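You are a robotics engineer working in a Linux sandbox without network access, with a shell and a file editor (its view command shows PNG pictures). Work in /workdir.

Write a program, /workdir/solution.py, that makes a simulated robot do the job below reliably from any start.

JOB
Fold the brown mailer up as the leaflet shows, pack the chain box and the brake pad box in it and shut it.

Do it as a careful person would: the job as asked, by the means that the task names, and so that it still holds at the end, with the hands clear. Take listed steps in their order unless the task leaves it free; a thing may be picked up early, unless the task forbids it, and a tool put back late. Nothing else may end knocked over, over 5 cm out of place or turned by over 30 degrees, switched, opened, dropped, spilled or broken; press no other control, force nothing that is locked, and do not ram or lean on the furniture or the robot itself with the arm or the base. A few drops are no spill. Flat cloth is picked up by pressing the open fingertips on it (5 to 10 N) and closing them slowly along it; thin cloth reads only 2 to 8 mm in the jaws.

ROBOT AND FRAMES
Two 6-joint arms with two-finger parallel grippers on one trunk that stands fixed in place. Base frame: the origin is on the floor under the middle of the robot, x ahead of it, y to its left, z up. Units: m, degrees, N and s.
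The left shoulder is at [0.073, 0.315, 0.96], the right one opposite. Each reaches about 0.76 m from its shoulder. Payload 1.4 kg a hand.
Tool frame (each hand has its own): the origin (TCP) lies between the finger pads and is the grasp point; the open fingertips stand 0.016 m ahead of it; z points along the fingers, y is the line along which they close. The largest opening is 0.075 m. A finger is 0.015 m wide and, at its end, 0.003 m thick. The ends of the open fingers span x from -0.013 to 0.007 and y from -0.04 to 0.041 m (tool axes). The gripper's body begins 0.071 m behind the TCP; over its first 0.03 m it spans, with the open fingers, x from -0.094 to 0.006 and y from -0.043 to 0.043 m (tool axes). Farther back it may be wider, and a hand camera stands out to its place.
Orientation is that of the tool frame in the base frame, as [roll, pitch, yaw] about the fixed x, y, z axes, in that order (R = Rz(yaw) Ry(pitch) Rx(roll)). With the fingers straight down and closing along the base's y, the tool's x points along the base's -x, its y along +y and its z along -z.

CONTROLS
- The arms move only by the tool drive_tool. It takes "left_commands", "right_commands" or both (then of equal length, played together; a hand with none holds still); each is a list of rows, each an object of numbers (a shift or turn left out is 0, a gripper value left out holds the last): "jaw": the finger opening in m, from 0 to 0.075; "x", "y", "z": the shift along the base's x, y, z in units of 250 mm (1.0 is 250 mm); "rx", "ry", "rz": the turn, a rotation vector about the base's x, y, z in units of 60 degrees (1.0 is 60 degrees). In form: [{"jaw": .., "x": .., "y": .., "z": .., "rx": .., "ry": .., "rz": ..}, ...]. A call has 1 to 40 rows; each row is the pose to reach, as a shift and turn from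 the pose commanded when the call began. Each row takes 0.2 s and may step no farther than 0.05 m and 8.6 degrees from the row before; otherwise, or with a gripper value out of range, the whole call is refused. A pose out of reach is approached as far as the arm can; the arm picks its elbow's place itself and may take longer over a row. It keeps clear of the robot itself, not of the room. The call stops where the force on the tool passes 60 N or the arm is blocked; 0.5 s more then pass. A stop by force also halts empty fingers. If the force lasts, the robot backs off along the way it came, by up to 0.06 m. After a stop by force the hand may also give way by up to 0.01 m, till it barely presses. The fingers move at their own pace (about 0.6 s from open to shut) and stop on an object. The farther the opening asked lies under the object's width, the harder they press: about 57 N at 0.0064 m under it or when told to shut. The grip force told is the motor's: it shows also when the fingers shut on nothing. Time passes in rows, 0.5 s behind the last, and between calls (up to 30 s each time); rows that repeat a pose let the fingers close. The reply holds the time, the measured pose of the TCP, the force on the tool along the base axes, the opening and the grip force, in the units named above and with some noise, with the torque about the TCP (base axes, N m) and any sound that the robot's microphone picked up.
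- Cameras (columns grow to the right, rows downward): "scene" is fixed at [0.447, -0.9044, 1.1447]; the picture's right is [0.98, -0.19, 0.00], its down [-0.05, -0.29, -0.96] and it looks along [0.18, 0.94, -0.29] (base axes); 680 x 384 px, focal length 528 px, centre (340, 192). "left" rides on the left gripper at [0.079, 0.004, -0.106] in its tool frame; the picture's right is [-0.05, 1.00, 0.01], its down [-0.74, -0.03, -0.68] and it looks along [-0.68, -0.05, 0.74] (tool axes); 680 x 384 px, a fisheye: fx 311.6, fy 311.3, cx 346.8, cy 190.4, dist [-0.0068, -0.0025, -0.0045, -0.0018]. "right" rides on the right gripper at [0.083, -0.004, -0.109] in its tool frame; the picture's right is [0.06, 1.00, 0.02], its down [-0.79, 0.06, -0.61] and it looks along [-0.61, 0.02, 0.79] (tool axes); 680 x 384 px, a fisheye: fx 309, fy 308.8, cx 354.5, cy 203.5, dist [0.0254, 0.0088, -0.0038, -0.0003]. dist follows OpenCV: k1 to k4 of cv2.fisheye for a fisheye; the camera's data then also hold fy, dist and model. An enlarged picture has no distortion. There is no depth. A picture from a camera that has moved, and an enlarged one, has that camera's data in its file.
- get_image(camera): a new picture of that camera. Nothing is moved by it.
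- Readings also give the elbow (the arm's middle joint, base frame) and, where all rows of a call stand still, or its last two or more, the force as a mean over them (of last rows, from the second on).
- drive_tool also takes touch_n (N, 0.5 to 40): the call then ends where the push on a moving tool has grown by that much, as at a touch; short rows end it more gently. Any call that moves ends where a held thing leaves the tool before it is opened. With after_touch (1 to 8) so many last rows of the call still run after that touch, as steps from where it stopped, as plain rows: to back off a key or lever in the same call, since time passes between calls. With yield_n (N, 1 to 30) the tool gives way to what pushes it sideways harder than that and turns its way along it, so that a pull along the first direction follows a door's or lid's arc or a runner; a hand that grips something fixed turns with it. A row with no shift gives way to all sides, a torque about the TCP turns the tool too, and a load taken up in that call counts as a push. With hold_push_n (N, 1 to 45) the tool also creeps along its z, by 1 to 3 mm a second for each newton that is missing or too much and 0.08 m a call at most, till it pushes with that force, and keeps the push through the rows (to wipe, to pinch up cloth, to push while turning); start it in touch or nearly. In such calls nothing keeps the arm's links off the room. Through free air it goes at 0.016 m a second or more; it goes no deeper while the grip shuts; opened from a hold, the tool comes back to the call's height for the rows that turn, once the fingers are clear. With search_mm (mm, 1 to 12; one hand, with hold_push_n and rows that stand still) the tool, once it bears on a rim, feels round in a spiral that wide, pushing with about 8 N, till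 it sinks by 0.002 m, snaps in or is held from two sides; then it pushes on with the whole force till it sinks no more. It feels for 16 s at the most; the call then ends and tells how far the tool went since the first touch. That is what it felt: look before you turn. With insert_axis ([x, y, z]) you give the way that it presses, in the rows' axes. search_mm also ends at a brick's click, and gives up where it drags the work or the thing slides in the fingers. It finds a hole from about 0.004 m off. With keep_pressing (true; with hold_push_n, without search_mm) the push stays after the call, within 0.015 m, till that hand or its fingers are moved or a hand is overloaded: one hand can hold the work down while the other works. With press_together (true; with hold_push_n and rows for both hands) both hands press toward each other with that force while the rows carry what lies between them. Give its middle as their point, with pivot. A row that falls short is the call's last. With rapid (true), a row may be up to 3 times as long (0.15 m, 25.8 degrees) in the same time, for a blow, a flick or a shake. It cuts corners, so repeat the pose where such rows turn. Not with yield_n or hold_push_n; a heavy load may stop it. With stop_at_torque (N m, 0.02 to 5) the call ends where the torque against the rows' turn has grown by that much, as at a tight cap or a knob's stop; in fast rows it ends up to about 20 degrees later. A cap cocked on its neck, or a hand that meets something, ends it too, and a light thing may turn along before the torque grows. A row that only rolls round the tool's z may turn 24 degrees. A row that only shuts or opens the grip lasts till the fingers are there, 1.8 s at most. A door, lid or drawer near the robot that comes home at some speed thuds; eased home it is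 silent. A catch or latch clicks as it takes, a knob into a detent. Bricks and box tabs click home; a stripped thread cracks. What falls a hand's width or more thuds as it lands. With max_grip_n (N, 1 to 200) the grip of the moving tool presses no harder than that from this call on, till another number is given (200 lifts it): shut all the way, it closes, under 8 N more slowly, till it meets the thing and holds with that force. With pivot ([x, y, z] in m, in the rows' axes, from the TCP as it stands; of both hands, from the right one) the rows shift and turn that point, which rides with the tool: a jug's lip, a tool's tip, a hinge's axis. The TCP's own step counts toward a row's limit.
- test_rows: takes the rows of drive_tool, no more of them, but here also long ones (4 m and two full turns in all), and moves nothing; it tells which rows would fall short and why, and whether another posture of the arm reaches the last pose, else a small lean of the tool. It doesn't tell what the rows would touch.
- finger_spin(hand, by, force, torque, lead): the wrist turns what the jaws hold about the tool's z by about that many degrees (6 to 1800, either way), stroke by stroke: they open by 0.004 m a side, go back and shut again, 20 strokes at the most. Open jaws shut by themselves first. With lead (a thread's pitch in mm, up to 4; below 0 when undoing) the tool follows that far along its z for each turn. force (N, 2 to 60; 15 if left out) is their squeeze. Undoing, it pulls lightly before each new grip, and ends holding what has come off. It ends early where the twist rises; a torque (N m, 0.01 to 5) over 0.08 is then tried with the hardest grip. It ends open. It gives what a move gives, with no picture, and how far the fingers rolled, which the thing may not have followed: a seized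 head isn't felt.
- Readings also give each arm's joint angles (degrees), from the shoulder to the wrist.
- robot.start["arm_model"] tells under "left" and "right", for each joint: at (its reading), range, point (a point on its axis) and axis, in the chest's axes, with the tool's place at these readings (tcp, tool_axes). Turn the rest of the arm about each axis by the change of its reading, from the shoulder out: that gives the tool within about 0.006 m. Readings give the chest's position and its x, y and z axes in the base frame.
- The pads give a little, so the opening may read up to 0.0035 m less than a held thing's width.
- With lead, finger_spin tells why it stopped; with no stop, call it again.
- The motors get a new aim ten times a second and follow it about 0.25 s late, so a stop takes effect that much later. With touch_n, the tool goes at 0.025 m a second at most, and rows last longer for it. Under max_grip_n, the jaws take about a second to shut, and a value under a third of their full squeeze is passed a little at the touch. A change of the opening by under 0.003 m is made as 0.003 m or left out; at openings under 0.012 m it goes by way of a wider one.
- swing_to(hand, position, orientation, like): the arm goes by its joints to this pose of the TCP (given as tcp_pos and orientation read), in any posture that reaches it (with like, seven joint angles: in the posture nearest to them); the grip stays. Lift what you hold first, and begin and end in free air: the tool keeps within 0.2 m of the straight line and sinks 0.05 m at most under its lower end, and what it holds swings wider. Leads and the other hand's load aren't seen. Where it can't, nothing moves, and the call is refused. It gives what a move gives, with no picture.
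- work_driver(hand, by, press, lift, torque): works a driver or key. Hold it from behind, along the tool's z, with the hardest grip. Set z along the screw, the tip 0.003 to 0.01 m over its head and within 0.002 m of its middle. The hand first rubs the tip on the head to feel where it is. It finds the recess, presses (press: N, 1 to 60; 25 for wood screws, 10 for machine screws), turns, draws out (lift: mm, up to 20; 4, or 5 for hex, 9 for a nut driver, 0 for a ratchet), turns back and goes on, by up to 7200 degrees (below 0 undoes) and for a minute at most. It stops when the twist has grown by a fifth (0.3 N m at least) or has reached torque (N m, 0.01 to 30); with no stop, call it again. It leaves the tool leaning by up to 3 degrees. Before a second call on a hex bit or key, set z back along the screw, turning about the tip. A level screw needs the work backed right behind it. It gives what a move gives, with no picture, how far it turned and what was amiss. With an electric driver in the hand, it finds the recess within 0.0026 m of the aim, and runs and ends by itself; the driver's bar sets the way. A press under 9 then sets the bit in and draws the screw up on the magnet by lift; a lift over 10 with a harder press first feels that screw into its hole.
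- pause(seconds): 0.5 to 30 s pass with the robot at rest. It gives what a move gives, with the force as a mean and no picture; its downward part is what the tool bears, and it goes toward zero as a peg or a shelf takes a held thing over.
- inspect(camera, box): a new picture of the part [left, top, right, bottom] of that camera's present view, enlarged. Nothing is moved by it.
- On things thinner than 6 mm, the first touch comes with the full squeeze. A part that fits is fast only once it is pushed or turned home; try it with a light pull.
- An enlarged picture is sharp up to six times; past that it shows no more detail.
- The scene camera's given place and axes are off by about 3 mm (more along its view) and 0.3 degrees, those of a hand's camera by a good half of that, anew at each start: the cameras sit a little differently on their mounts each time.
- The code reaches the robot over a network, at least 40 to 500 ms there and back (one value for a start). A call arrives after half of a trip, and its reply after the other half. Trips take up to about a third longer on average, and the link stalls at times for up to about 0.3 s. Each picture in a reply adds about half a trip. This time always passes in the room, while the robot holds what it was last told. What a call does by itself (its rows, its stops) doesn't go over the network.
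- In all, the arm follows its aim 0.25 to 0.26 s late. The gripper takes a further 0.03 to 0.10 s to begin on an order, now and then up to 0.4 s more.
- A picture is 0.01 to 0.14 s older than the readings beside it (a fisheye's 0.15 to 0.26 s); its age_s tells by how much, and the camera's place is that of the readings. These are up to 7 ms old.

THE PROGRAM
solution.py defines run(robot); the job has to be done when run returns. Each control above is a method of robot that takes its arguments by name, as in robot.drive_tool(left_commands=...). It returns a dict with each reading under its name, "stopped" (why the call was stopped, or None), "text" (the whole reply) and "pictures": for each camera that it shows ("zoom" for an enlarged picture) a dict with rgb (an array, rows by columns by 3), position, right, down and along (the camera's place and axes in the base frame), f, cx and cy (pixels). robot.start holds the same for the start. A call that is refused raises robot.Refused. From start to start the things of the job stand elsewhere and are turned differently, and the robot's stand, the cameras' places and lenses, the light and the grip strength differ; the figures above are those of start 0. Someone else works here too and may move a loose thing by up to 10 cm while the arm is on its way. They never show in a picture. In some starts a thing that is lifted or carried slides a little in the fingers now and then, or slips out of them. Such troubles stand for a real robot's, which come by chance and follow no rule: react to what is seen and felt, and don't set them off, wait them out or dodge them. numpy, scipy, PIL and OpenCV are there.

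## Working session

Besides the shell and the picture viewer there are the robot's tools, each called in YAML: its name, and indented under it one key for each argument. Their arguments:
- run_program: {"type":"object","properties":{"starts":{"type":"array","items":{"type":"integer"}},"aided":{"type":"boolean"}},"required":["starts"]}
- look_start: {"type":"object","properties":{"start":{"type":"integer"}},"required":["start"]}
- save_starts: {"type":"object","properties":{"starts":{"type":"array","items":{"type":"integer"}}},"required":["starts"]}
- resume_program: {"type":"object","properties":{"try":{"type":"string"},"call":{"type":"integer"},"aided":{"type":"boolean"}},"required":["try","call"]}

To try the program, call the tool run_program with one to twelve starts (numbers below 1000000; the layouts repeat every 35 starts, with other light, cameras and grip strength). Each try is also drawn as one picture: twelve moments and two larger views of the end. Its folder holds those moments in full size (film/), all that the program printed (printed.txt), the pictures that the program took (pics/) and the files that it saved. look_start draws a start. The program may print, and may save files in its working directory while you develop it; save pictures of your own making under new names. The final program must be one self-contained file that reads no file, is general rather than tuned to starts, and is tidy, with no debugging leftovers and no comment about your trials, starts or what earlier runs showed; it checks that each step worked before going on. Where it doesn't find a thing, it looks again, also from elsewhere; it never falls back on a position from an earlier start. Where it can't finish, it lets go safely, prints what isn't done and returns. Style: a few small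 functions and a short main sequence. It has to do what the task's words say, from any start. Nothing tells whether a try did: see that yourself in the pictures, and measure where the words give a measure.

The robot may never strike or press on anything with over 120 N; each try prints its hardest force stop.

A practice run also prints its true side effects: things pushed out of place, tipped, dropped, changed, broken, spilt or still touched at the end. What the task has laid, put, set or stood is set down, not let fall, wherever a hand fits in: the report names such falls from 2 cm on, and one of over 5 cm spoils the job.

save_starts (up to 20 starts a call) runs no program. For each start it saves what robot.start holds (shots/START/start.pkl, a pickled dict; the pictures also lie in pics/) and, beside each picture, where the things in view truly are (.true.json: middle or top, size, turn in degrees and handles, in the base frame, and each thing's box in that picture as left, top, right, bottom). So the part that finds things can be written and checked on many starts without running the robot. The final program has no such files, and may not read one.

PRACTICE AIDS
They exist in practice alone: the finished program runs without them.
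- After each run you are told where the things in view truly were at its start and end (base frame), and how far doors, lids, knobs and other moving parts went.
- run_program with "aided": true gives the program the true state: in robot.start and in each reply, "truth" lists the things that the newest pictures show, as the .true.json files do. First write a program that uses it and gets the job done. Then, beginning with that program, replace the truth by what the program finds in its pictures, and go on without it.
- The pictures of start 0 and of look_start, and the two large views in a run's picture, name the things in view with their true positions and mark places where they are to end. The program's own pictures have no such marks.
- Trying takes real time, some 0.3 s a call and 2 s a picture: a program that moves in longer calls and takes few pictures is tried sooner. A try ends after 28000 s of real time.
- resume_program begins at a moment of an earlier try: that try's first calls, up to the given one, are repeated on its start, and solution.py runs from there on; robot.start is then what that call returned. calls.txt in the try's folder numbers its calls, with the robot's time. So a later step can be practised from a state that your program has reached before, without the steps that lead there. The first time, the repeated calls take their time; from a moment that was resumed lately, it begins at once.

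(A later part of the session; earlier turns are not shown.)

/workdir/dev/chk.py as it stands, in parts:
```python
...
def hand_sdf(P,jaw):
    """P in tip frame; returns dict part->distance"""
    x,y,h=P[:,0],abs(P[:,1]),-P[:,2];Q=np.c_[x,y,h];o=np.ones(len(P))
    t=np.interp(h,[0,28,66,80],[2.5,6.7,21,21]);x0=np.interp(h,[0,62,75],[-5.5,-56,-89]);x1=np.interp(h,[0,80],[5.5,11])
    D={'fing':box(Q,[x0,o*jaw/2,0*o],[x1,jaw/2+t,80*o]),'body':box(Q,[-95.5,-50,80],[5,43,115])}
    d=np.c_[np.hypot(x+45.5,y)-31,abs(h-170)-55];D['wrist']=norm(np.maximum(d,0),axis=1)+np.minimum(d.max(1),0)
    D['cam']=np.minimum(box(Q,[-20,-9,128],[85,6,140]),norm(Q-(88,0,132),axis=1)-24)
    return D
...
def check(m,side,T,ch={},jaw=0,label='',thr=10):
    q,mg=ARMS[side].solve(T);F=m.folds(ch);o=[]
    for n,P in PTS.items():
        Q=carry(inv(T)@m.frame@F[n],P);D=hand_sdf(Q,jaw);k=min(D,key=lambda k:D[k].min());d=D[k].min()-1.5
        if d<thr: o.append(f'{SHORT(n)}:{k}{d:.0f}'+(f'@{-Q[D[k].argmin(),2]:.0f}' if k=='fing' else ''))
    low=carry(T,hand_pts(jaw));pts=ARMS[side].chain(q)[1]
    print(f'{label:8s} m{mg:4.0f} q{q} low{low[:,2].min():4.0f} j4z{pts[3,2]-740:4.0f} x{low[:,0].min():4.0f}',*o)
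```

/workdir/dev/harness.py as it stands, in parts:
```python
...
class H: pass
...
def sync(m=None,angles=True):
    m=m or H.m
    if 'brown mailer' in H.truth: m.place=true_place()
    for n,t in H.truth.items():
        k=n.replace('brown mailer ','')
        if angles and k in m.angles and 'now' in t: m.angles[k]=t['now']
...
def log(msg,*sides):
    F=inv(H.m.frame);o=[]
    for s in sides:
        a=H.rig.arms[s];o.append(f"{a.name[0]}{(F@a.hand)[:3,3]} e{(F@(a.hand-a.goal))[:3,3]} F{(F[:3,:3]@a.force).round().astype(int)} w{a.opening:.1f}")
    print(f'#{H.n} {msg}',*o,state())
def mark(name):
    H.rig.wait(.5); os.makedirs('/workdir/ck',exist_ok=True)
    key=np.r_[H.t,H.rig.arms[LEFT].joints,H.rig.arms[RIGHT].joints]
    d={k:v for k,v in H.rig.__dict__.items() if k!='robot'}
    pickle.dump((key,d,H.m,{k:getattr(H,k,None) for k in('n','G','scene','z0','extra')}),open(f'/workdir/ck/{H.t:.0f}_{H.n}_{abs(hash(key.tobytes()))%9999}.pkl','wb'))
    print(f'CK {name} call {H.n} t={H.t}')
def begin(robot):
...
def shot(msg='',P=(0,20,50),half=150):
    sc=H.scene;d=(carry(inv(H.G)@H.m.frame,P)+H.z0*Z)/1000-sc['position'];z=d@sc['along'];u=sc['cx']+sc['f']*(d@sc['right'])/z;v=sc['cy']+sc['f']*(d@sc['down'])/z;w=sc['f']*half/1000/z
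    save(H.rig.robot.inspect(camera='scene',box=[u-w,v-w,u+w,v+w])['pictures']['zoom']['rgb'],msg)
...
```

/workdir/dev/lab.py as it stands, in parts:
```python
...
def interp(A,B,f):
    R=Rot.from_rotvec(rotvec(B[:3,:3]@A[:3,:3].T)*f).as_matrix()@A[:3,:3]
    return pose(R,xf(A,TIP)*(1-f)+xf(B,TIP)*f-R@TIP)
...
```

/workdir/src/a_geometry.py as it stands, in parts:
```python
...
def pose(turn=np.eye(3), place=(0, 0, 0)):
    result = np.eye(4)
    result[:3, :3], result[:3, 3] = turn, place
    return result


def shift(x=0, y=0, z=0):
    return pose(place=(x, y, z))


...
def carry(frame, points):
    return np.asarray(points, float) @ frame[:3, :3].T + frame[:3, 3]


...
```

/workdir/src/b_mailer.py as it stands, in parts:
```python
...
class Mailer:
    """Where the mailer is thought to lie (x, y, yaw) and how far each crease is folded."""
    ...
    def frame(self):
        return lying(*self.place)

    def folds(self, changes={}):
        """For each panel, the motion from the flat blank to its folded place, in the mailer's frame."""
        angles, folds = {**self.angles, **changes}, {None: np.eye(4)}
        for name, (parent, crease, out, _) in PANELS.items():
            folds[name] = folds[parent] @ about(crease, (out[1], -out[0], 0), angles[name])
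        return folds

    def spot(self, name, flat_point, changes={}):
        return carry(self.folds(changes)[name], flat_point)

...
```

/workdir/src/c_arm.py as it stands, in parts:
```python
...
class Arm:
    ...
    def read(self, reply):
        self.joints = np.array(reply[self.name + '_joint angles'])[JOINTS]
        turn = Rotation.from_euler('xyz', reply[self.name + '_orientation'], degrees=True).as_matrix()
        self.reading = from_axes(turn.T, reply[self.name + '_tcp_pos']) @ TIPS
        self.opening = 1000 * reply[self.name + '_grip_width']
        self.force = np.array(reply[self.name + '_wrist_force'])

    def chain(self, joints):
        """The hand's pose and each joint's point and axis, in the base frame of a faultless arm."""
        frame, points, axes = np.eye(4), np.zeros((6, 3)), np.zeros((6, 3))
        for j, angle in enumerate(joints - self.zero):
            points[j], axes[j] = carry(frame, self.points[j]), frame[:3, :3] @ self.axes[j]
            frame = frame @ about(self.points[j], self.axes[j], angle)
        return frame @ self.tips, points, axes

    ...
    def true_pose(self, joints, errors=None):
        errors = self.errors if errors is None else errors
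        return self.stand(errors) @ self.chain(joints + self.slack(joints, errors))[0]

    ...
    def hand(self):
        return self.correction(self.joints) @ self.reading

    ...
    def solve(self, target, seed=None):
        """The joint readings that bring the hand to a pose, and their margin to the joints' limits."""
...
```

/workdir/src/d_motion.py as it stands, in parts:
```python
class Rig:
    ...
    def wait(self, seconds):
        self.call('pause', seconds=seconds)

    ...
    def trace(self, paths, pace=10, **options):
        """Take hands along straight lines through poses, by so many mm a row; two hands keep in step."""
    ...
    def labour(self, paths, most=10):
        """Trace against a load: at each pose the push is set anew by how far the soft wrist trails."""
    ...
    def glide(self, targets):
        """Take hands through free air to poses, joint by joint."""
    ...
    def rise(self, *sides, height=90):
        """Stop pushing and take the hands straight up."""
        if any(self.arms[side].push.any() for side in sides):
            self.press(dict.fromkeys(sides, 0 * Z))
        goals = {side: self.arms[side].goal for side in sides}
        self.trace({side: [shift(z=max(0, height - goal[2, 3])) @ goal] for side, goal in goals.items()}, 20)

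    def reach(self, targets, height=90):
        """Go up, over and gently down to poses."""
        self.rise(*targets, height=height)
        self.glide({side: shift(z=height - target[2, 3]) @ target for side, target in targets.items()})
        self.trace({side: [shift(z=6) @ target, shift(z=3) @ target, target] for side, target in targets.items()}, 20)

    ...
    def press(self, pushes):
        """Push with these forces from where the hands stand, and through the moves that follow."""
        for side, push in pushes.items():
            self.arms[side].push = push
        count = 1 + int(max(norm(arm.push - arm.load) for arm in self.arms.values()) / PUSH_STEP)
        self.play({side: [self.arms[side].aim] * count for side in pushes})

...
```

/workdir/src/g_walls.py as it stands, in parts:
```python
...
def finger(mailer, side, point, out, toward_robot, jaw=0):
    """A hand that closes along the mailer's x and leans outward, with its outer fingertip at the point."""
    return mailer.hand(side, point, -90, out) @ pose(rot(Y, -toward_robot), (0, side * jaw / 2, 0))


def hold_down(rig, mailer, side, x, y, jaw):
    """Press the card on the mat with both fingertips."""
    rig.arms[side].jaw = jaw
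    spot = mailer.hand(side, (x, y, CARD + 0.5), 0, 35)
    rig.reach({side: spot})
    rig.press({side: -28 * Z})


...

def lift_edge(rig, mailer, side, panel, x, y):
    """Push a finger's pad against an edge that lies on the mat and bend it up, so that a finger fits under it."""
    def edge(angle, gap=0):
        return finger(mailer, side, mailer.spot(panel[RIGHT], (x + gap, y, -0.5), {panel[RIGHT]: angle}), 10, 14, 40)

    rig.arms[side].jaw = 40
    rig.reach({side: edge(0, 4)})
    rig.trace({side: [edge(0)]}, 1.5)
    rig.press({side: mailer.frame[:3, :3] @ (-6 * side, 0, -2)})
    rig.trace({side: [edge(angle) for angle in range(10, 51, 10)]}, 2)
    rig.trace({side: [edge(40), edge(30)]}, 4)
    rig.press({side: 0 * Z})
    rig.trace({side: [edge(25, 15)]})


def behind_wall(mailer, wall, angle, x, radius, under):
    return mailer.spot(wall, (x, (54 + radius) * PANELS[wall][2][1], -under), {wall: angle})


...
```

resume_program:
  try: "016_start1"
  call: 66
  aided: true

```text
start 1: the program ran to its end; ended at 218 s after 60 calls; force stops 0; side effects: wm box is still touched; wm box front is still touched; picture: runs/032_start1/film.png
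truly, at the start (base frame, m): brown mailer middle [0.404, -0.023, 0.743], turned -88.0 degrees; chain box middle [0.486, 0.253, 0.751], turned 136.0 degrees; brown mailer inside top [0.408, -0.022, 0.744], turned -88.0 degrees; brake pad box middle [0.362, -0.309, 0.75], turned 136.0 degrees; brown mailer left front ear middle [0.315, 0.088, 0.743], turned to -0.0 degrees (shut 90.0, open 0.0); brown mailer right front ear middle [0.324, -0.14, 0.743], turned to -0.0 degrees (shut 90.0, open 0.0); brown mailer right wall top middle [0.41, -0.182, 0.743], turned to 0.0 degrees (shut 90.0, open 0.0); brown mailer right inner wall middle [0.411, -0.217, 0.743], turned to 0.0 degrees (shut 90.0, open 0.0); brown mailer left outer wall middle [0.399, 0.102, 0.743], turned to -0.0 degrees (shut 90.0, open 0.0); brown mailer right outer wall middle [0.409, -0.147, 0.743], turned to -0.0 degrees (shut 90.0, open 0.0); brown mailer left wall top middle [0.398, 0.137, 0.743], turned to 0.0 degrees (shut 90.0, open 0.0); brown mailer front wall middle [0.319, -0.026, 0.743], turned to 0.0 degrees (shut 90.0, open 0.0); brown mailer left inner wall middle [0.396, 0.171, 0.743], turned to 0.0 degrees (shut 90.0, open 0.0); brown mailer left back ear middle [0.483, 0.094, 0.743], turned to 0.0 degrees (shut 90.0, open 0.0); brown mailer right back ear middle [0.492, -0.133, 0.743], turned to 0.0 degrees (shut 90.0, open 0.0); brown mailer back wall middle [0.489, -0.019, 0.743], turned to -0.0 degrees (shut 90.0, open 0.0)
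truly, at the end (base frame, m): brown mailer middle [0.431, -0.01, 0.743], turned -69.0 degrees; chain box middle [0.486, 0.253, 0.751], turned 136.0 degrees; brown mailer inside top [0.435, -0.008, 0.744], turned -69.0 degrees; brake pad box middle [0.362, -0.309, 0.75], turned 136.0 degrees; brown mailer front wall middle [0.351, -0.04, 0.743], turned to 0.0 degrees (shut 90.0, open 0.0); brown mailer left front ear middle [0.312, 0.067, 0.743], turned to 0.0 degrees (shut 90.0, open 0.0); brown mailer right inner wall middle [0.499, -0.192, 0.744], turned to 0.0 degrees (shut 90.0, open 0.0); brown mailer right wall top middle [0.487, -0.159, 0.744], turned to 0.2 degrees (shut 90.0, open 0.0); brown mailer left outer wall middle [0.387, 0.107, 0.743], turned to 0.7 degrees (shut 90.0, open 0.0); brown mailer back wall middle [0.511, 0.02, 0.743], turned to -0.0 degrees (shut 90.0, open 0.0); brown mailer right front ear middle [0.389, -0.138, 0.761], turned to 49.5 degrees (shut 90.0, open 0.0); brown mailer right outer wall middle [0.475, -0.127, 0.743], turned to 0.6 degrees (shut 90.0, open 0.0); brown mailer left wall top middle [0.375, 0.14, 0.744], turned to -0.0 degrees (shut 90.0, open 0.0); brown mailer left back ear middle [0.47, 0.126, 0.743], turned to 0.1 degrees (shut 90.0, open 0.0); brown mailer right back ear middle [0.55, -0.087, 0.743], turned to 0.1 degrees (shut 90.0, open 0.0); brown mailer left inner wall middle [0.363, 0.172, 0.744], turned to -0.0 degrees (shut 90.0, open 0.0)
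truly, parts that move: brown mailer left front ear turns from 90 (shut) to 0 (open) degrees: -0 at the start, -6.8 to -0 on the way, 0 at the end; brown mailer right front ear turns from 90 (shut) to 0 (open) degrees: -0 at the start, -0 to 49.8 on the way, 49.5 at the end; brown mailer right wall top turns from 90 (shut) to 0 (open) degrees: 0 at the start, 0 to 0.2 on the way, 0.2 at the end; brown mailer right inner wall turns from 90 (shut) to 0 (open) degrees: 0 at the start, 0 to 0 on the way, 0 at the end; brown mailer left outer wall turns from 90 (shut) to 0 (open) degrees: -0 at the start, -0 to 0.7 on the way, 0.7 at the end; brown mailer right outer wall turns from 90 (shut) to 0 (open) degrees: -0 at the start, -0 to 0.6 on the way, 0.6 at the end; brown mailer left wall top turns from 90 (shut) to 0 (open) degrees: 0 at the start, 0 to 0 on the way, -0 at the end; brown mailer front wall turns from 90 (shut) to 0 (open) degrees: 0 at the start, 0 to 93.4 on the way, 0 at the end
.4   35. ] e[ 2.6  1.3 -4.8] F[ 3  3 -2] w72.2 M[ 0.  0. -0.] fw=2 rfe=27
#82 p2.7 r[  66.  -103.9   34.8] e[ 4.6  0.2 -5.3] F[12  1  3] w72.2 M[-2.  -0.9 -0. ] fw=6 rfe=29
#83 p5.2 r[  61.6 -105.    36.7] e[ 5.6 -1.1 -8.7] F[ 9  0 -6] w72.5 M[-4.1 -1.9 -1. ] fw=8 rfe=32
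#84 p8.0 r[  61.  -102.    44.7] e[ 3.3 -0.1 -9.9] F[ 6  1 -7] w72.9 M[-5.1 -1.8 -1. ] fw=18 rfe=35
#85 p10.5 r[ 61.2 -95.5  58.5] e[ 1.7  2.  -5.5] F[ 8  1 -9] w72.9 M[-5.1 -2.8 -1. ] fw=41 rfe=35
#86 p11.9 r[ 60.4 -93.   72.4] e[-0.6 -1.   0.8] F[  7  -2 -12] w72.9 M[-5.1 -2.8 -1. ] fw=58 rfe=29
#87 p11.8 r[ 58.5 -91.5  87.9] e[-2.8 -6.2 10.2] F[ 3  0 -3] w72.5 M[-5.1 -2.8 -1. ] fw=70 rfe=30
#88 p11.3 r[ 57.5 -91.   90.7] e[-3.8 -5.8 13. ] F[ 5 -4 -7] w72.5 M[-5.1 -2.8 -1. ] fw=72 rfe=29
#90 low r[  56.3 -105.5   42.9] e[ 0.4 -0.3  0.3] F[ 0 -3  1] w72.2 M[-6.1 -2.8 -1. ] fw=37 rfe=35
#91 done M[-5.1 -2.8 -1. ] fw=35 rfe=21
CK scooped call 97 t=152.4
#101 p0.2 r[  40.3 -101.8   18. ] e[-1.1  0.7 -0. ] F[0 0 1] w60.1 M[ 0.  0. -0.] fw=34 rfe=50
#102 p0.1 r[ 42.3 -83.4  19.3] e[ 1.  -1.  -0.5] F[-1 -1 -2] w60.1 M[ 0.  0. -0.] fw=34 rfe=50
#103 p0.2 r[ 41.5 -78.6  25. ] e[ 0.2 -0.3 -0.2] F[ 0  0 -2] w60.1 M[ 0.  0. -0.] fw=34 rfe=50
#104 p0.4 r[ 41.9 -73.3  35.9] e[ 0.5  0.9 -1. ] F[-1  0 -2] w60.1 M[ 0.  0. -0.] fw=34 rfe=50
#105 p0.8 r[ 41.5 -68.3  45.8] e[ 0.2 -1.  -1.5] F[-1  0 -1] w60.1 M[ 0.  0. -0.] fw=42 rfe=50
#106 p1.7 r[ 41.5 -61.5  53.1] e[ 0.2 -3.3 -2.6] F[ 0 -1 -3] w60.1 M[ 0.  0. -0.] fw=50 rfe=50
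#107 p2.3 r[ 40.9 -49.1  60.8] e[-0.5 -1.5 -1. ] F[ 1 -4 -1] w60.1 M[ 0.  0. -0.] fw=64 rfe=50
#108 p3.2 r[ 41.2 -39.8  64.2] e[-0.2 -3.4 -0.8] F[ 4 -6  1] w60.5 M[ 0.  0. -0.] fw=74 rfe=50
#109 p3.6 r[ 41.1 -26.5  67.4] e[-0.2 -0.6  1.6] F[-2 -2 -1] w60.5 M[ 0.  0. -0.] fw=89 rfe=50
#110 p5.0 r[ 41.4 -21.1  65.4] e[ 0.1 -5.6  1.1] F[ 0 -8  9] w60.5 M[-1.  2.  1.] fw=92 lfe=-6 rfe=50
#111 p6.4 r[ 42.5 -10.2  62.6] e[ 1.1 -4.5  1.8] F[  1 -11   7] w60.5 M[-2.9  8.1  5. ] fw=93 lfe=-7 rfe=50
#112 p5.6 r[40.6 10.6 61.5] e[-0.7  7.4  6.3] F[  3 -10   3] w60.5 M[-12.6  23.2  15. ] fw=93 lfe=-1 rfe=50
#113 p4.5 r[40.1 18.9 57. ] e[-1.2  8.1  9.1] F[  2 -10   9] w60.5 M[-17.5  28.3  20. ] fw=93 lfe=-1 rfe=50
#114 p3.9 r[40.2 18.  54.4] e[-1.1  7.2  6.4] F[ 2 -4  5] w60.1 M[-17.5  28.3  20. ] fw=93 lfe=-1 rfe=50
#115 p3.7 r[40.8 17.1 51.7] e[-0.5  6.3  3.8] F[ 2 -4  3] w60.1 M[-17.5  28.3  20. ] fw=93 lfe=-1 rfe=50
#118 rel M[-17.5  28.3  20. ] fw=53 lfe=-1 rfe=50
CK front call 126 t=218.0
```

```bash
cd /workdir/dev && cat > t.py <<'E'
from chk import *
print(ARMS[RIGHT].range)
def pinch(m,wall,angle,x,r,a,sg):
    way=PANELS[wall][2][1];u,v=X,way*Y;a=np.radians(a)
    b=np.cos(a)*u+np.sin(a)*v;c=sg*(-np.sin(a)*u+np.cos(a)*v)
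    return m.frame@m.folds({wall:angle})[wall]@pose(np.c_[c,np.cross(-b,c),-b],(x,way*(54+r),1.5))
for place in ((390,0,-90),(430,0,-90),(400,0,-120)):
  m=Mailer(place);print(place)
  for wall,sg,x,r,a in ((FRONT,1,75,35,50),(FRONT,-1,70,35,55),(BACK,1,80,30,42),(BACK,-1,105,30,38)):
    for ang in (55,90,140):
        check(m,RIGHT,pinch(m,wall,ang,x,r,a,sg),{wall:ang},3,f'{wall[0]}{sg} {ang}',8)
E
python t.py
```

```text
[[-148.  173.]
 [ -88.  118.]
 [   2.  175.]
 [ -88.   88.]
 [   2.  178.]
 [-118.  118.]]
(390, 0, -90)
f1 55    m   9 q[ 21.  41. 162. -68.  63. 109.] low   6 j4z 171 x 209 fw:fing-0@5 rfe:fing-0@43
f1 90    m   9 q[ 15.  32. 136.   0.  51. 109.] low  37 j4z 218 x 293 fw:fing0@28 rfe:fing0@29
f1 140   m  12 q[ 11.  67.  80.  76.  42. 100.] low  -9 j4z 148 x 335 fw:fing-0@23 rfe:fing-0@29 rwt:body7 riw:body-8
f-1 55   m  15 q[ 46.  20. 160. -48.  86. -53.] low  56 j4z 223 x 172 fw:fing-0@17 rfe:fing-0@36
f-1 90   m  48 q[ 30.  23. 127.  10.  60. -54.] low  76 j4z 282 x 293 fw:fing0@17 rfe:fing0@33
f-1 140  m  -4 q[ 20.  75.  49.  92.  40. -70.] low  31 j4z 197 x 383 fw:fing-0@21 rfe:fing-0@33
b1 55    m  14 q[ 7. 74. 60. 74. 38. 99.] low -13 j4z 164 x 416 bw:fing-0@1 rbe:fing-0@54 rw:fing4@65
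b1 90    m  16 q[  8.  50. 106.  15.  42. 102.] low  14 j4z 192 x 401 bw:fing0@2 rbe:fing0@6 rw:fing4@65
b1 140   m  18 q[ 10.  55. 138. -70.  50.  99.] low -23 j4z 117 x 290 bw:fing-0@2 rbe:fing-0@6 rw:fing4@65 row:fing4@55 rwt:body2 riw:body-16
b-1 55   m   2 q[  9.  78.  40.  86.  33. -76.] low  22 j4z 216 x 452 rbe:fing-0@20 rw:body-14
b-1 90   m  37 q[ 12.  40. 106.  19.  39. -71.] low  26 j4z 251 x 401 rbe:fing0@1 rw:body-14
b-1 140  m  10 q[ 18.  46. 151. -78.  52. -75.] low  13 j4z 151 x 270 rbe:fing-0@1 rw:body-14
(430, 0, -90)
f1 55    m  12 q[ 17.  39. 153. -57.  61. 106.] low   6 j4z 172 x 249 fw:fing-0@5 rfe:fing-0@43
f1 90    m  11 q[ 13.  37. 125.   8.  51. 107.] low  37 j4z 219 x 333 fw:fing0@28 rfe:fing0@29
f1 140   m   1 q[10. 75. 62. 87. 43. 99.] low  -9 j4z 148 x 375 fw:fing-0@9 rfe:fing-0@48 rwt:body7 riw:body-8
f-1 55   m  22 q[ 40.  23. 153. -44.  82. -58.] low  56 j4z 224 x 212 fw:fing-0@17 rfe:fing-0@36
f-1 90   m  57 q[ 27.  29. 117.  16.  59. -58.] low  76 j4z 283 x 333 fw:fing0@17 rfe:fing0@33
f-1 140  m -15 q[ 19. 101.  -5. 121.  41. -72.] low  31 j4z 198 x 423 fw:fing-0@21 rfe:fing-0@33
b1 55    m  -5 q[ 6. 91. 25. 93. 38. 98.] low -13 j4z 164 x 456 bw:fing-0@1 rbe:fing-0@6 rw:fing4@65
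b1 90    m  17 q[  7.  56.  92.  24.  42. 101.] low  14 j4z 193 x 441 bw:fing0@2 rbe:fing0@6 rw:fing4@65
b1 140   m  20 q[  9.  56. 129. -61.  49.  98.] low -23 j4z 118 x 330 bw:fing-0@2 rbe:fing-0@6 rw:fing4@65 row:fing4@55 rwt:body2 riw:body-16
b-1 55   m -29 q[  9.  97.   1. 107.  33. -77.] low  22 j4z 216 x 492 rbe:fing-0@20 rw:body-14
b-1 90   m  37 q[ 11.  47.  93.  26.  39. -73.] low  26 j4z 252 x 441 rbe:fing0@1 rw:body-14
b-1 140  m  20 q[ 15.  46. 142. -68.  50. -77.] low  13 j4z 152 x 310 rbe:fing-0@1 rw:body-14
(400, 0, -120)
f1 55    m -37 q[ 58.  41. 163. -70. 115. 155.] low   6 j4z 172 x 119 fw:fing-0@3 rfe:fing-0@41
f1 90    m -43 q[ 36.  27. 158. -43.  74. 161.] low  37 j4z 205 x 201 fw:fing-0@31 rfe:fing-0@48
f1 140   m -39 q[ 15.  45. 132.  -1.  29. 157.] low  -9 j4z 167 x 253 fw:fing-0@28 rfe:fing-0@29 rwt:body7 riw:body-8
f-1 55   m  34 q[ 66.  26. 141. -25. 122. -16.] low  56 j4z 233 x 132 fw:fing-0@21 rfe:fing-0@33
f-1 90   m  40 q[ 43.  19. 135.  -9.  80. -14.] low  76 j4z 274 x 227 fw:fing-0@25 rfe:fing-0@36
f-1 140  m  29 q[ 19.  48. 104.  25.  31. -22.] low  31 j4z 210 x 288 fw:fing-0@17 rfe:fing-0@33
b1 55    m -28 q[  5.  47. 124.  -2.  34. 146.] low -13 j4z 170 x 321 bw:fing-0@1 rbe:fing-0@6 rw:fing4@65
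b1 90    m -26 q[ 13.  39. 146. -42.  57. 144.] low  14 j4z 177 x 283 bw:fing-0@19 rbe:fing-0@54 rw:fing4@65
b1 140   m -17 q[  30.   64.  156. -105.   94.  124.] low -23 j4z 109 x 197 bw:fing-0@2 rbe:fing-0@6 rw:fing4@65 row:fing4@55 rwt:body2 riw:body-16
b-1 55   m  30 q[  5.  41. 116.   5.  32. -28.] low  22 j4z 217 x 321 rbe:fing-0@4 rw:body-14
b-1 90   m  32 q[ 16.  25. 143. -31.  57. -30.] low  26 j4z 233 x 295 rbe:fing-0@1 rw:body-14
b-1 140  m  -9 q[ 44.  51. 160. -97. 103. -50.] low  13 j4z 146 x 171 rbe:fing-0@1 rw:body-14
```

```bash
cd /workdir/dev && cat > t.py <<'E'
from chk import *
for place in ((390,0,-90),(430,0,-90)):
  m=Mailer(place);print(place);m.angles[FRONT]=80
  for tr in (14,30): check(m,RIGHT,finger(m,RIGHT,(139,172,0),10,tr,40),{},40,f'edge{tr}',8)
  check(m,RIGHT,finger(m,RIGHT,(145,170,4),64,25,72),{WING[1]:22},72,'entry',8)
  for ang,lean,sl,roll in ((8,66,25,0),(30,76,15,0),(60,76,10,15),(90,72,10,45),(120,68,10,70),(140,64,10,85)):
    P=behind_wall(m,BACK,ang,62,110,10)
    T=m.hand(RIGHT,P,-90,lean)@pose(rot(Y,-sl))@pose(rot(Z,-roll))@shift(y=36)
    check(m,RIGHT,T,{BACK:ang,WING[1]:22},72,f'f{ang}',8)
  for ang in (45,70,100,140):
    check(m,RIGHT,finger(m,RIGHT,behind_wall(m,BACK,ang,62,110,10),72,10),{BACK:ang,WING[1]:22},0,f's{ang}',8)
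E
python t.py
```

```text
(390, 0, -90)
edge14   m  44 q[16. 66. 54. 44. 84. 18.] low  57 j4z 261 x 423 rw:fing2@2
edge30   m  66 q[18. 52. 86. 11. 91. 21.] low  47 j4z 245 x 401 rw:fing1@-3
entry    m  34 q[  1.  59.  94. -21.  36.  42.] low   9 j4z 167 x 405
f8       m  40 q[ 10.  60.  95. -33.  42.  54.] low   9 j4z 154 x 399 l:fing-1@28 rw:fing-4@61
f30      m  24 q[  8.  61.  89. -30.  26.  58.] low  41 j4z 166 x 405 l:fing-1@23 rw:fing-1@24
f60      m  21 q[  9.  48.  99. -21.  23.  38.] low  84 j4z 226 x 372 l:fing-1@22 rw:fing-1@25
f90      m  27 q[ 13.  29. 121. -22.  29.   7.] low  96 j4z 269 x 331 l:fing2@21 rw:body0
f120     m  33 q[ 18.  18. 140. -30.  35. -17.] low  62 j4z 266 x 295 l:fing6@20 tf:fing-2@52 rw:fing6@20
f140     m  25 q[ 23.  17. 150. -37.  41. -32.] low  39 j4z 248 x 263 l:fing6@-2 tf:fing-9@50
s45      m  22 q[  7.  60.  85. -10.  24.  43.] low  54 j4z 183 x 399 l:fing-4@20 rw:fing-12@69
s70      m  23 q[  8.  50.  99. -14.  25.  44.] low  84 j4z 212 x 361 l:fing-4@24 rw:fing-7@72
s100     m  24 q[  9.  40. 116. -23.  26.  46.] low  95 j4z 221 x 305 l:fing-0@22 rw:fing-0@22
s140     m  25 q[ 11.  39. 135. -43.  27.  49.] low  64 j4z 187 x 236 l:fing4@21 rw:fing4@20
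(430, 0, -90)
edge14   m  -7 q[15. 75. 35. 53. 84. 17.] low  57 j4z 260 x 463 rw:fing2@2
edge30   m  59 q[17. 59. 70. 18. 90. 20.] low  47 j4z 246 x 441 rw:fing1@-3
entry    m  34 q[  1.  65.  79. -12.  36.  42.] low   9 j4z 168 x 445
f8       m  39 q[ 10.  66.  81. -24.  41.  53.] low   9 j4z 155 x 439 l:fing-1@28 rw:fing-4@61
f30      m  24 q[  7.  68.  74. -20.  26.  57.] low  41 j4z 167 x 445 l:fing-1@23 rw:fing-1@24
f60      m  20 q[  8.  54.  85. -12.  22.  37.] low  84 j4z 227 x 412 l:fing-1@22 rw:fing-1@25
f90      m  26 q[ 12.  36. 109. -15.  28.   5.] low  96 j4z 270 x 371 l:fing2@21 rw:body0
f120     m  32 q[ 16.  24. 130. -23.  34. -20.] low  62 j4z 268 x 335 l:fing6@20 tf:fing-2@52 rw:fing6@20
f140     m  34 q[ 20.  22. 141. -30.  39. -35.] low  39 j4z 251 x 303 l:fing6@-2 tf:fing-9@50
s45      m  22 q[ 6. 68. 68.  0. 24. 42.] low  54 j4z 185 x 439 l:fing-4@20 rw:fing-12@69
s70      m  22 q[ 7. 56. 85. -5. 24. 43.] low  84 j4z 213 x 401 l:fing-4@24 rw:fing-7@72
s100     m  23 q[  8.  46. 104. -16.  25.  45.] low  95 j4z 222 x 345 l:fing-0@22 rw:fing-0@22
s140     m  24 q[  9.  43. 124. -35.  26.  47.] low  64 j4z 189 x 276 l:fing4@21 rw:fing4@20
```

```bash
cd /workdir && python - <<'E'
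s=open('src/g_walls.py').read()
a=s.index('def lift_edge')
s=s[:a]+'''def lift_edge(rig, mailer, side, panel, x, y, slant=14):
    """Push a finger's pad against an edge that lies on the mat and bend it up, so that a finger fits under it."""
    def edge(angle, gap=0):
        return finger(mailer, side, mailer.spot(panel[RIGHT], (x + gap, y, -0.5), {panel[RIGHT]: angle}), 10, slant, 40)

    rig.arms[side].jaw = 40
    rig.reach({side: edge(0, 4)})
    rig.trace({side: [edge(0)]}, 1.5)
    rig.press({side: mailer.frame[:3, :3] @ (-6 * side, 0, -2)})
    rig.trace({side: [edge(angle) for angle in range(10, 51, 10)]}, 2)
    log('edge', side)
    rig.trace({side: [edge(40), edge(30)]}, 4)
    rig.press({side: 0 * Z})
    rig.trace({side: [edge(25, 15)]})


def behind_wall(mailer, wall, angle, x, radius, under):
    return mailer.spot(wall, (x, (54 + radius) * PANELS[wall][2][1], -under), {wall: angle})


def scoop_wall(rig, mailer, side, wall):
    """Slide one finger in under an ear and bend its wall part way up."""
    def fork(point, lean, slant, roll=0):
        return finger(mailer, side, point, lean, slant) @ pose(rot(Z, -roll * side)) @ shift(y=36 * side)

    def at(angle, x, radius, under, *attitude):
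        return fork(behind_wall(mailer, wall, angle, x, radius, under), *attitude)

    if wall == FRONT:
        lift_edge(rig, mailer, side, FRONT_EAR, 139.4, -80)
        path = [fork(point, 64, 0) for point in ((165, -88, 30), (145, -88, 5), (100, -100, 5))]
        arc = [at(8, 88, 50, 0, 66, 0), at(14, 76, 50, 5, 66, 0), at(24, 70, 50, 9, 68, 2), at(36, 70, 50, 11, 70, 8),
               at(48, 70, 50, 12, 73, 14), at(58, 70, 50, 12, 76, 20), at(58, 70, 50, 12, 76, 20)]
        back = [at(40, 70, 50, 12, 72, 10), at(20, 70, 50, 10, 68, 0), at(20, 170, 50, 10, 68, 0)]
    else:
        lift_edge(rig, mailer, side, WING, 135.4, 175, 25)
        path = [fork(point, 64, 25) for point in ((165, 172, 30), (142, 172, 5), (92, 166, 5))]
        arc = [at(4, 80, 110, 0, 66, 25), at(8, 66, 110, 5, 68, 25), at(16, 60, 110, 7, 72, 20), at(30, 60, 110, 9, 76, 15), at(45, 60, 108, 10, 76, 12, 8),
               at(60, 60, 105, 10, 76, 10, 18), at(75, 60, 105, 10, 76, 10, 32), at(90, 60, 105, 10, 76, 10, 48)]
        back = arc[-2:3:-1] + [arc[3], at(30, 170, 110, 9, 76, 15)]
    rig.arms[side].jaw = 72
    rig.trace({side: path})
    rig.labour({side: arc}, 12)
    shot(wall)
    rig.arms[side].push = 0 * Z
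    rig.trace({side: back})


def flatten_ear(rig, mailer, side, wall_angle):
    arc = [mailer.hand(side, mailer.spot(FRONT_EAR[RIGHT], (128, -92, CARD), {FRONT: wall_angle, FRONT_EAR[RIGHT]: angle}), 0, 10) for angle in (70, 45, 20, 0, -22)]
    rig.arms[side].jaw = 0
    rig.trace({side: [mailer.hand(side, (190, -90, 90), -45, 30)]}, 20)
    rig.reach({side: arc[0]})
    rig.trace({side: arc}, 5)
    log('flat', side)
    rig.trace({side: arc[::-1]})
    log('rel')


def raise_back(rig, mailer, side, radius, first, last):
    arc = [finger(mailer, side, behind_wall(mailer, BACK, angle, 60, radius, np.interp(angle, (45, 90, 140), (14, 10, 5))), 72, 10) for angle in range(first, last + 1, 12)]
    outside = shift(*mailer.frame[:3, 0] * 110 * side) @ arc[0]
    rig.arms[side].jaw = 0
    rig.trace({side: [outside, arc[0]]})
    rig.labour({side: arc + arc[-1:]}, 8)
    shot()
    rig.wait(20 if last > 120 else 1)
    rig.arms[side].push = 0 * Z
    rig.trace({side: arc[::-1] + [outside]})
    log('rel')


def crease_front(rig, mailer, side):
    rig.arms[side].jaw = 60
    arc = [mailer.hand(side, behind_wall(mailer, FRONT, angle, 30, 50, np.interp(angle, (20, 80), (12, 3))), 0, 30, -70) @ shift(y=-30 * side)
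           for angle in range(25, 150, 12)]
    rig.reach({side: shift(*-35 * mailer.frame[:3, 1]) @ arc[0]})
    rig.labour({side: arc + arc[-1:] * 2}, 10)
    shot()
    rig.wait(20)
    rig.arms[side].push = 0 * Z
    rig.trace({side: arc[:2:-1]})
    log('rel')


'''
open('src/g_walls.py','w').write(s)
E
cat > solution.py <<'E'
import sys;sys.path.insert(0,'/workdir/dev')
from harness import *
def run(robot):
    rig,m=begin(robot);L,R=rig.arms[LEFT],rig.arms[RIGHT];rig.talk=0
    hold_down(rig,m,LEFT,10,0,70)
    sync(angles=False);scoop_wall(rig,m,RIGHT,FRONT);log('done')
    a=H.truth['brown mailer front wall']['now']
    if a<12: return
    sync(angles=False);flatten_ear(rig,m,RIGHT,a)
    hold_down(rig,m,LEFT,0,31,36)
    mark('scooped');rig.talk=1
    sync(angles=False);crease_front(rig,m,RIGHT)
    rig.rise(RIGHT,height=120);rig.glide({RIGHT:finger(m,RIGHT,(170,50,120),10,14)})
    hold_down(rig,m,LEFT,10,10,60)
    mark('front')
    sync(angles=False);scoop_wall(rig,m,RIGHT,BACK);log('done')
    hold_down(rig,m,LEFT,170,0,75)
    mark('back')
    sync(angles=False);raise_back(rig,m,RIGHT,105,30,150)
    rig.rise(LEFT,RIGHT);log('end');shot()
    mark('walls')
E
```

```text
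(no output)
```

resume_program:
  try: "016_start1"
  call: 66
  aided: true

```text
start 1: the program crashed; ended at 157 s after 32 calls; force stops 0; side effects: none; picture: runs/033_start1/film.png
truly, at the start (base frame, m): brown mailer middle [0.404, -0.023, 0.743], turned -88.0 degrees; chain box middle [0.486, 0.253, 0.751], turned 136.0 degrees; brown mailer inside top [0.408, -0.022, 0.744], turned -88.0 degrees; brake pad box middle [0.362, -0.309, 0.75], turned 136.0 degrees; brown mailer left front ear middle [0.315, 0.088, 0.743], turned to -0.0 degrees (shut 90.0, open 0.0); brown mailer right front ear middle [0.324, -0.14, 0.743], turned to -0.0 degrees (shut 90.0, open 0.0); brown mailer right wall top middle [0.41, -0.182, 0.743], turned to 0.0 degrees (shut 90.0, open 0.0); brown mailer right inner wall middle [0.411, -0.217, 0.743], turned to 0.0 degrees (shut 90.0, open 0.0); brown mailer left outer wall middle [0.399, 0.102, 0.743], turned to -0.0 degrees (shut 90.0, open 0.0); brown mailer right outer wall middle [0.409, -0.147, 0.743], turned to -0.0 degrees (shut 90.0, open 0.0); brown mailer left wall top middle [0.398, 0.137, 0.743], turned to 0.0 degrees (shut 90.0, open 0.0); brown mailer front wall middle [0.319, -0.026, 0.743], turned to 0.0 degrees (shut 90.0, open 0.0); brown mailer left inner wall middle [0.396, 0.171, 0.743], turned to 0.0 degrees (shut 90.0, open 0.0); brown mailer left back ear middle [0.483, 0.094, 0.743], turned to 0.0 degrees (shut 90.0, open 0.0); brown mailer right back ear middle [0.492, -0.133, 0.743], turned to 0.0 degrees (shut 90.0, open 0.0); brown mailer back wall middle [0.489, -0.019, 0.743], turned to -0.0 degrees (shut 90.0, open 0.0)
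truly, at the end (base frame, m): brown mailer middle [0.402, -0.023, 0.743], turned -89.0 degrees; chain box middle [0.486, 0.253, 0.751], turned 136.0 degrees; brown mailer inside top [0.406, -0.023, 0.744], turned -89.0 degrees; brake pad box middle [0.363, -0.321, 0.75], turned 137.0 degrees; brown mailer right front ear middle [0.323, -0.137, 0.757], turned to 7.9 degrees (shut 90.0, open 0.0); brown mailer left outer wall middle [0.401, 0.102, 0.743], turned to 0.1 degrees (shut 90.0, open 0.0); brown mailer front wall middle [0.319, -0.024, 0.754], turned to 21.6 degrees (shut 90.0, open 0.0); brown mailer right outer wall middle [0.404, -0.148, 0.743], turned to 0.1 degrees (shut 90.0, open 0.0); brown mailer left back ear middle [0.485, 0.092, 0.743], turned to 0.0 degrees (shut 90.0, open 0.0); brown mailer left front ear middle [0.319, 0.09, 0.754], turned to 0.0 degrees (shut 90.0, open 0.0); brown mailer back wall middle [0.488, -0.022, 0.743], turned to 0.0 degrees (shut 90.0, open 0.0); brown mailer left wall top middle [0.4, 0.137, 0.743], turned to -0.0 degrees (shut 90.0, open 0.0); brown mailer right wall top middle [0.404, -0.183, 0.743], turned to 0.0 degrees (shut 90.0, open 0.0); brown mailer right inner wall middle [0.405, -0.217, 0.743], turned to 0.0 degrees (shut 90.0, open 0.0); brown mailer left inner wall middle [0.4, 0.171, 0.743], turned to -0.0 degrees (shut 90.0, open 0.0); brown mailer right back ear middle [0.488, -0.136, 0.743], turned to 0.1 degrees (shut 90.0, open 0.0)
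truly, parts that move: brown mailer left front ear turns from 90 (shut) to 0 (open) degrees: -0 at the start, -0 to -0 on the way, 0 at the end; brown mailer right front ear turns from 90 (shut) to 0 (open) degrees: -0 at the start, -0.9 to 47.7 on the way, 7.9 at the end; brown mailer right wall top turns from 90 (shut) to 0 (open) degrees: 0 at the start, 0 to 0 on the way, 0 at the end; brown mailer right inner wall turns from 90 (shut) to 0 (open) degrees: 0 at the start, 0 to 0 on the way, 0 at the end; brown mailer left outer wall turns from 90 (shut) to 0 (open) degrees: -0 at the start, -0 to 0.1 on the way, 0.1 at the end; brown mailer right outer wall turns from 90 (shut) to 0 (open) degrees: -0 at the start, -0 to 0.1 on the way, 0.1 at the end; brown mailer left wall top turns from 90 (shut) to 0 (open) degrees: 0 at the start, 0 to 0 on the way, -0 at the end; brown mailer front wall turns from 90 (shut) to 0 (open) degrees: 0 at the start, 0 to 61.9 on the way, 21.6 at the end
resume mismatch 0.0
#76 edge r[100.2 -80.2  42.6] e[-3.4 -0.2  1.1] F[ 6 -1  3] w40.6 M[ 0.  0. -0.] rfe=48
#89 done M[-6.1 -2.8 -1. ] fw=29 rfe=21
#94 flat r[126.3 -91.    9.8] e[0.5 2.5 0.9] F[1 1 4] w0.0 M[-0.  0. -0.] fw=11 rfe=-1
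#95 rel M[-0.  0. -0.] fw=21 rfe=8
  >>#98 left hand out of reach, approached as far as the arm can: row 1 (row 1: the arm would meet the other arm; short by 0.021 m and 1.0 degrees)
Traceback (most recent call last):
  File "solution.py", line 10, in run
    hold_down(rig,m,LEFT,0,31,36)
    ~~~~~~~~~^^^^^^^^^^^^^^^^^^^^
  File "/workdir/src/g_walls.py", line 12, in hold_down
    rig.reach({side: spot})
    ~~~~~~~~~^^^^^^^^^^^^^^
  File "/workdir/src/d_motion.py", line 92, in reach
    self.glide({side: shift(z=height - target[2, 3]) @ target for side, target in targets.items()})
    ~~~~~~~~~~^^^^^^^^^^^^^^^^^^^^^^^^^^^^^^^^^^^^^^^^^^^^^^^^^^^^^^^^^^^^^^^^^^^^^^^^^^^^^^^^^^^^^
  File "/workdir/src/d_motion.py", line 78, in glide
    self.play(tracks)
    ~~~~~~~~~^^^^^^^^
  File "/workdir/src/d_motion.py", line 37, in play
    raise Trouble('a move fell short (%s)' % (reply['stopped'] or 'out of reach'))
harness.Trouble: a move fell short (out of reach)
```

```bash
cd /workdir && python - <<'E'
s=open('solution.py').read()
s=s.replace("    sync(angles=False);flatten_ear(rig,m,RIGHT,a)\n","    rig.rise(RIGHT,height=120)\n")
open('solution.py','w').write(s)
s=open('src/g_walls.py').read()
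s=s.replace("rig.reach({side: shift(*-35 * mailer.frame[:3, 1]) @ arc[0]})","rig.reach({side: shift(*-35 * mailer.frame[:3, 1]) @ arc[0]}, 120)")
open('src/g_walls.py','w').write(s)
E
```

```text
(no output)
```

resume_program:
  try: "016_start1"
  call: 66
  aided: true

```text
start 1: the program crashed; ended at 167 s after 39 calls; force stops 0; side effects: wm box is still touched; wm box front is still touched; picture: runs/034_start1/film.png
truly, at the start (base frame, m): brown mailer middle [0.404, -0.023, 0.743], turned -88.0 degrees; chain box middle [0.486, 0.253, 0.751], turned 136.0 degrees; brown mailer inside top [0.408, -0.022, 0.744], turned -88.0 degrees; brake pad box middle [0.362, -0.309, 0.75], turned 136.0 degrees; brown mailer left front ear middle [0.315, 0.088, 0.743], turned to -0.0 degrees (shut 90.0, open 0.0); brown mailer right front ear middle [0.324, -0.14, 0.743], turned to -0.0 degrees (shut 90.0, open 0.0); brown mailer right wall top middle [0.41, -0.182, 0.743], turned to 0.0 degrees (shut 90.0, open 0.0); brown mailer right inner wall middle [0.411, -0.217, 0.743], turned to 0.0 degrees (shut 90.0, open 0.0); brown mailer left outer wall middle [0.399, 0.102, 0.743], turned to -0.0 degrees (shut 90.0, open 0.0); brown mailer right outer wall middle [0.409, -0.147, 0.743], turned to -0.0 degrees (shut 90.0, open 0.0); brown mailer left wall top middle [0.398, 0.137, 0.743], turned to 0.0 degrees (shut 90.0, open 0.0); brown mailer front wall middle [0.319, -0.026, 0.743], turned to 0.0 degrees (shut 90.0, open 0.0); brown mailer left inner wall middle [0.396, 0.171, 0.743], turned to 0.0 degrees (shut 90.0, open 0.0); brown mailer left back ear middle [0.483, 0.094, 0.743], turned to 0.0 degrees (shut 90.0, open 0.0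); brown mailer right back ear middle [0.492, -0.133, 0.743], turned to 0.0 degrees (shut 90.0, open 0.0); brown mailer back wall middle [0.489, -0.019, 0.743], turned to -0.0 degrees (shut 90.0, open 0.0)
truly, at the end (base frame, m): brown mailer middle [0.403, -0.02, 0.743], turned -89.0 degrees; chain box middle [0.486, 0.253, 0.751], turned 136.0 degrees; brown mailer inside top [0.407, -0.02, 0.744], turned -89.0 degrees; brake pad box middle [0.363, -0.321, 0.75], turned 137.0 degrees; brown mailer front wall middle [0.335, -0.021, 0.771], turned to 63.3 degrees (shut 90.0, open 0.0); brown mailer back wall middle [0.489, -0.019, 0.743], turned to 0.0 degrees (shut 90.0, open 0.0); brown mailer right front ear middle [0.345, -0.133, 0.774], turned to 21.2 degrees (shut 90.0, open 0.0); brown mailer left back ear middle [0.486, 0.095, 0.743], turned to 0.0 degrees (shut 90.0, open 0.0); brown mailer left outer wall middle [0.401, 0.105, 0.743], turned to 0.1 degrees (shut 90.0, open 0.0); brown mailer right outer wall middle [0.405, -0.145, 0.743], turned to 0.3 degrees (shut 90.0, open 0.0); brown mailer right back ear middle [0.489, -0.133, 0.743], turned to 0.0 degrees (shut 90.0, open 0.0); brown mailer lid middle [0.573, -0.018, 0.743], turned to -0.0 degrees (shut 90.0, open 0.0); brown mailer left front ear middle [0.334, 0.092, 0.77], turned to 0.0 degrees (shut 90.0, open 0.0); brown mailer left wall top middle [0.401, 0.14, 0.743], turned to -0.0 degrees (shut 90.0, open 0.0); brown mailer right wall top middle [0.406, -0.18, 0.743], turned to -0.0 degrees (shut 90.0, open 0.0); brown mailer left lid wing middle [0.571, 0.087, 0.743], turned to 0.0 degrees (shut 90.0, open 0.0)
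truly, parts that move: brown mailer left front ear turns from 90 (shut) to 0 (open) degrees: -0 at the start, -0 to -0 on the way, 0 at the end; brown mailer right front ear turns from 90 (shut) to 0 (open) degrees: -0 at the start, -0 to 47.5 on the way, 21.2 at the end; brown mailer right wall top turns from 90 (shut) to 0 (open) degrees: 0 at the start, 0 to 0 on the way, -0 at the end; brown mailer right inner wall turns from 90 (shut) to 0 (open) degrees: 0 at the start, 0 to 0 on the way, -0 at the end; brown mailer left outer wall turns from 90 (shut) to 0 (open) degrees: -0 at the start, -0 to 0.1 on the way, 0.1 at the end; brown mailer right outer wall turns from 90 (shut) to 0 (open) degrees: -0 at the start, -0 to 0.3 on the way, 0.3 at the end; brown mailer left wall top turns from 90 (shut) to 0 (open) degrees: 0 at the start, 0 to 0 on the way, -0 at the end; brown mailer front wall turns from 90 (shut) to 0 (open) degrees: 0 at the start, 0 to 63.3 on the way, 63.3 at the end
resume mismatch 0.0
#76 edge r[100.2 -80.2  42.6] e[-3.4 -0.2  1.1] F[6 0 4] w40.6 M[-1.  0. -0.] rfe=48
#89 done M[-6.1 -2.8 -1. ] fw=29 rfe=21
CK scooped call 96 t=151.3
#100 p0.2 r[ 30.3 -77.7  25. ] e[-1.1  0.6 -0.2] F[ 2 -1  0] w60.1 M[ 0.  0. -0.] fw=28 rfe=21
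#101 p0.7 r[ 33.  -75.6  33.8] e[ 1.6 -1.5 -3.1] F[-1  0 -3] w60.1 M[ 0.  0. -0.] fw=30 rfe=21
#102 p1.6 r[ 32.6 -69.9  44.2] e[ 1.2 -2.6 -3. ] F[ 0 -1 -3] w60.1 M[ 0.  0. -0.] fw=39 rfe=21
#103 p2.2 r[ 32.7 -59.7  54.9] e[ 1.3 -1.4 -0.9] F[ 1 -2 -4] w60.1 M[ 0.  0. -0.] fw=52 rfe=21
#104 p3.2 r[ 32.6 -50.1  60.2] e[ 1.3 -2.6 -1.6] F[ 3 -5  0] w60.1 M[ 0.  0. -0.] fw=62 rfe=21
  >>#105 right hand out of reach, approached as far as the arm can: row 1 (row 1: the arm would meet the other arm; short by 0.009 m and 1.0 degrees)
Traceback (most recent call last):
  File "solution.py", line 12, in run
    sync(angles=False);crease_front(rig,m,RIGHT)
                       ~~~~~~~~~~~~^^^^^^^^^^^^^
  File "/workdir/src/g_walls.py", line 109, in crease_front
    rig.labour({side: arc + arc[-1:] * 2}, 10)
    ~~~~~~~~~~^^^^^^^^^^^^^^^^^^^^^^^^^^^^^^^^
  File "/workdir/src/d_motion.py", line 62, in labour
    self.trace({side: [target] for side, target in zip(paths, poses)}, 6)
    ~~~~~~~~~~^^^^^^^^^^^^^^^^^^^^^^^^^^^^^^^^^^^^^^^^^^^^^^^^^^^^^^^^^^^
  File "/workdir/src/d_motion.py", line 57, in trace
    self.play({side: track[1:] for side, track in tracks.items()}, **options)
    ~~~~~~~~~^^^^^^^^^^^^^^^^^^^^^^^^^^^^^^^^^^^^^^^^^^^^^^^^^^^^^^^^^^^^^^^^
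  File "/workdir/src/d_motion.py", line 37, in play
    raise Trouble('a move fell short (%s)' % (reply['stopped'] or 'out of reach'))
harness.Trouble: a move fell short (out of reach)
```

```bash
cd /workdir/dev && cat >> chk.py <<'E'
_c=np.stack(np.meshgrid(np.arange(-100,116,5.),np.arange(-55,56,5.),-np.arange(78,230,5.)),-1).reshape(-1,3)
_D=hand_sdf(_c,0);BODY=_c[np.minimum(np.minimum(_D['body'],_D['wrist']),_D['cam'])<1]
def wound(side,T,F):
    a=ARMS[side];q=a.solve(T)[0];h,p,ax=a.chain(q);return a.true_pose(q+GIVE*(np.cross(ax,h[:3,3]-p)@F)/1000)
def gap(A,B):
    D=hand_sdf(carry(inv(A)@B,BODY),0);return min(D[k].min() for k in('body','wrist','cam'))
E
cat > t.py <<'E'
from chk import *
m=Mailer((395,0,-90))
Hd=wound(LEFT,m.hand(LEFT,(0,31,3),0,35),-28*Z)
for a in (61,73,85): print(gap(Hd,m.hand(RIGHT, behind_wall(m, FRONT, a, 30, 50, 4), 0, 30, -70) @ shift(y=-30)))
for ang,lean,sl,roll in ((36,70,8,0),(58,72,15,-10),(75,66,15,-30),(90,58,12,-50),(115,52,5,-65),(140,48,0,-75)):
    P=behind_wall(m,FRONT,ang,66,46,6)
    T=m.hand(RIGHT,P,-90,lean)@pose(rot(Y,-sl))@pose(rot(Z,-roll))@shift(y=36)
    check(m,RIGHT,T,{FRONT:ang,FRONT_EAR[1]:21*(ang<120)},72,f'f{ang} {gap(Hd,T):.0f}',12)
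E
python t.py
```

```text
53.43126310370849
46.674403301718755
39.08099199200501
f36 128  m  27 q[ 15.  41. 148. -58.  30.  50.] low  25 j4z 168 x 172 fw:fing-4@24 rfe:fing-12@67
f58 138  m  15 q[ 14.  43. 151. -73.  34.  68.] low  30 j4z 159 x 177 fw:fing-4@21 rfe:fing-10@59
f75 132  m  28 q[ 13.  39. 147. -55.  36.  79.] low  23 j4z 176 x 213 fw:fing-4@17 rfe:fing-4@24
f90 125  m  31 q[ 13.  36. 139. -32.  40.  87.] low  22 j4z 196 x 263 fw:fing-2@17 rfe:fing-2@17
f115 122 m  28 q[ 12.  39. 125.  -6.  41.  90.] low  23 j4z 208 x 320 fw:fing-1@17 rfe:fing-1@16
f140 115 m  25 q[ 12.  44. 114.   9.  43.  93.] low  19 j4z 204 x 348 fw:fing1@15 rfe:fing-1@42
```

```bash
cd /workdir && python - <<'E'
s=open('src/g_walls.py').read()
s=s.replace('''               at(48, 70, 50, 12, 73, 14), at(58, 70, 50, 12, 76, 20), at(58, 70, 50, 12, 76, 20)]
        back = [at(40, 70, 50, 12, 72, 10), at(20, 70, 50, 10, 68, 0), at(20, 170, 50, 10, 68, 0)]''','''               at(48, 68, 48, 11, 71, 12, -4), at(60, 66, 46, 10, 72, 15, -12), at(75, 66, 46, 9, 66, 15, -30), at(90, 66, 46, 7, 58, 12, -50),
               at(103, 66, 46, 6, 55, 8, -58), at(116, 66, 46, 6, 52, 5, -65), at(130, 66, 46, 5, 50, 2, -70), at(144, 66, 46, 4, 48, 0, -75), at(148, 66, 46, 4, 48, 0, -75)]
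        back = arc[-2:5:-1] + [shift(z=50) @ arc[6]]''')
s=s.replace("    shot(wall)\n","    shot(wall)\n    if wall == FRONT: rig.wait(20);log('held')\n")
open('src/g_walls.py','w').write(s)
E
cat > solution.py <<'E'
import sys;sys.path.insert(0,'/workdir/dev')
from harness import *
def run(robot):
    rig,m=begin(robot);L,R=rig.arms[LEFT],rig.arms[RIGHT];rig.talk=1
    hold_down(rig,m,LEFT,-10,29,38)
    sync(angles=False);scoop_wall(rig,m,RIGHT,FRONT);log('done')
    rig.rise(RIGHT,height=120);rig.glide({RIGHT:finger(m,RIGHT,(170,50,120),10,14)})
    hold_down(rig,m,LEFT,10,10,60)
    mark('front')
    sync(angles=False);scoop_wall(rig,m,RIGHT,BACK);log('done')
    hold_down(rig,m,LEFT,170,0,75)
    mark('back')
    sync(angles=False);raise_back(rig,m,RIGHT,105,30,150)
    rig.rise(LEFT,RIGHT);log('end');shot()
    mark('walls')
E
```

```text
(no output)
```

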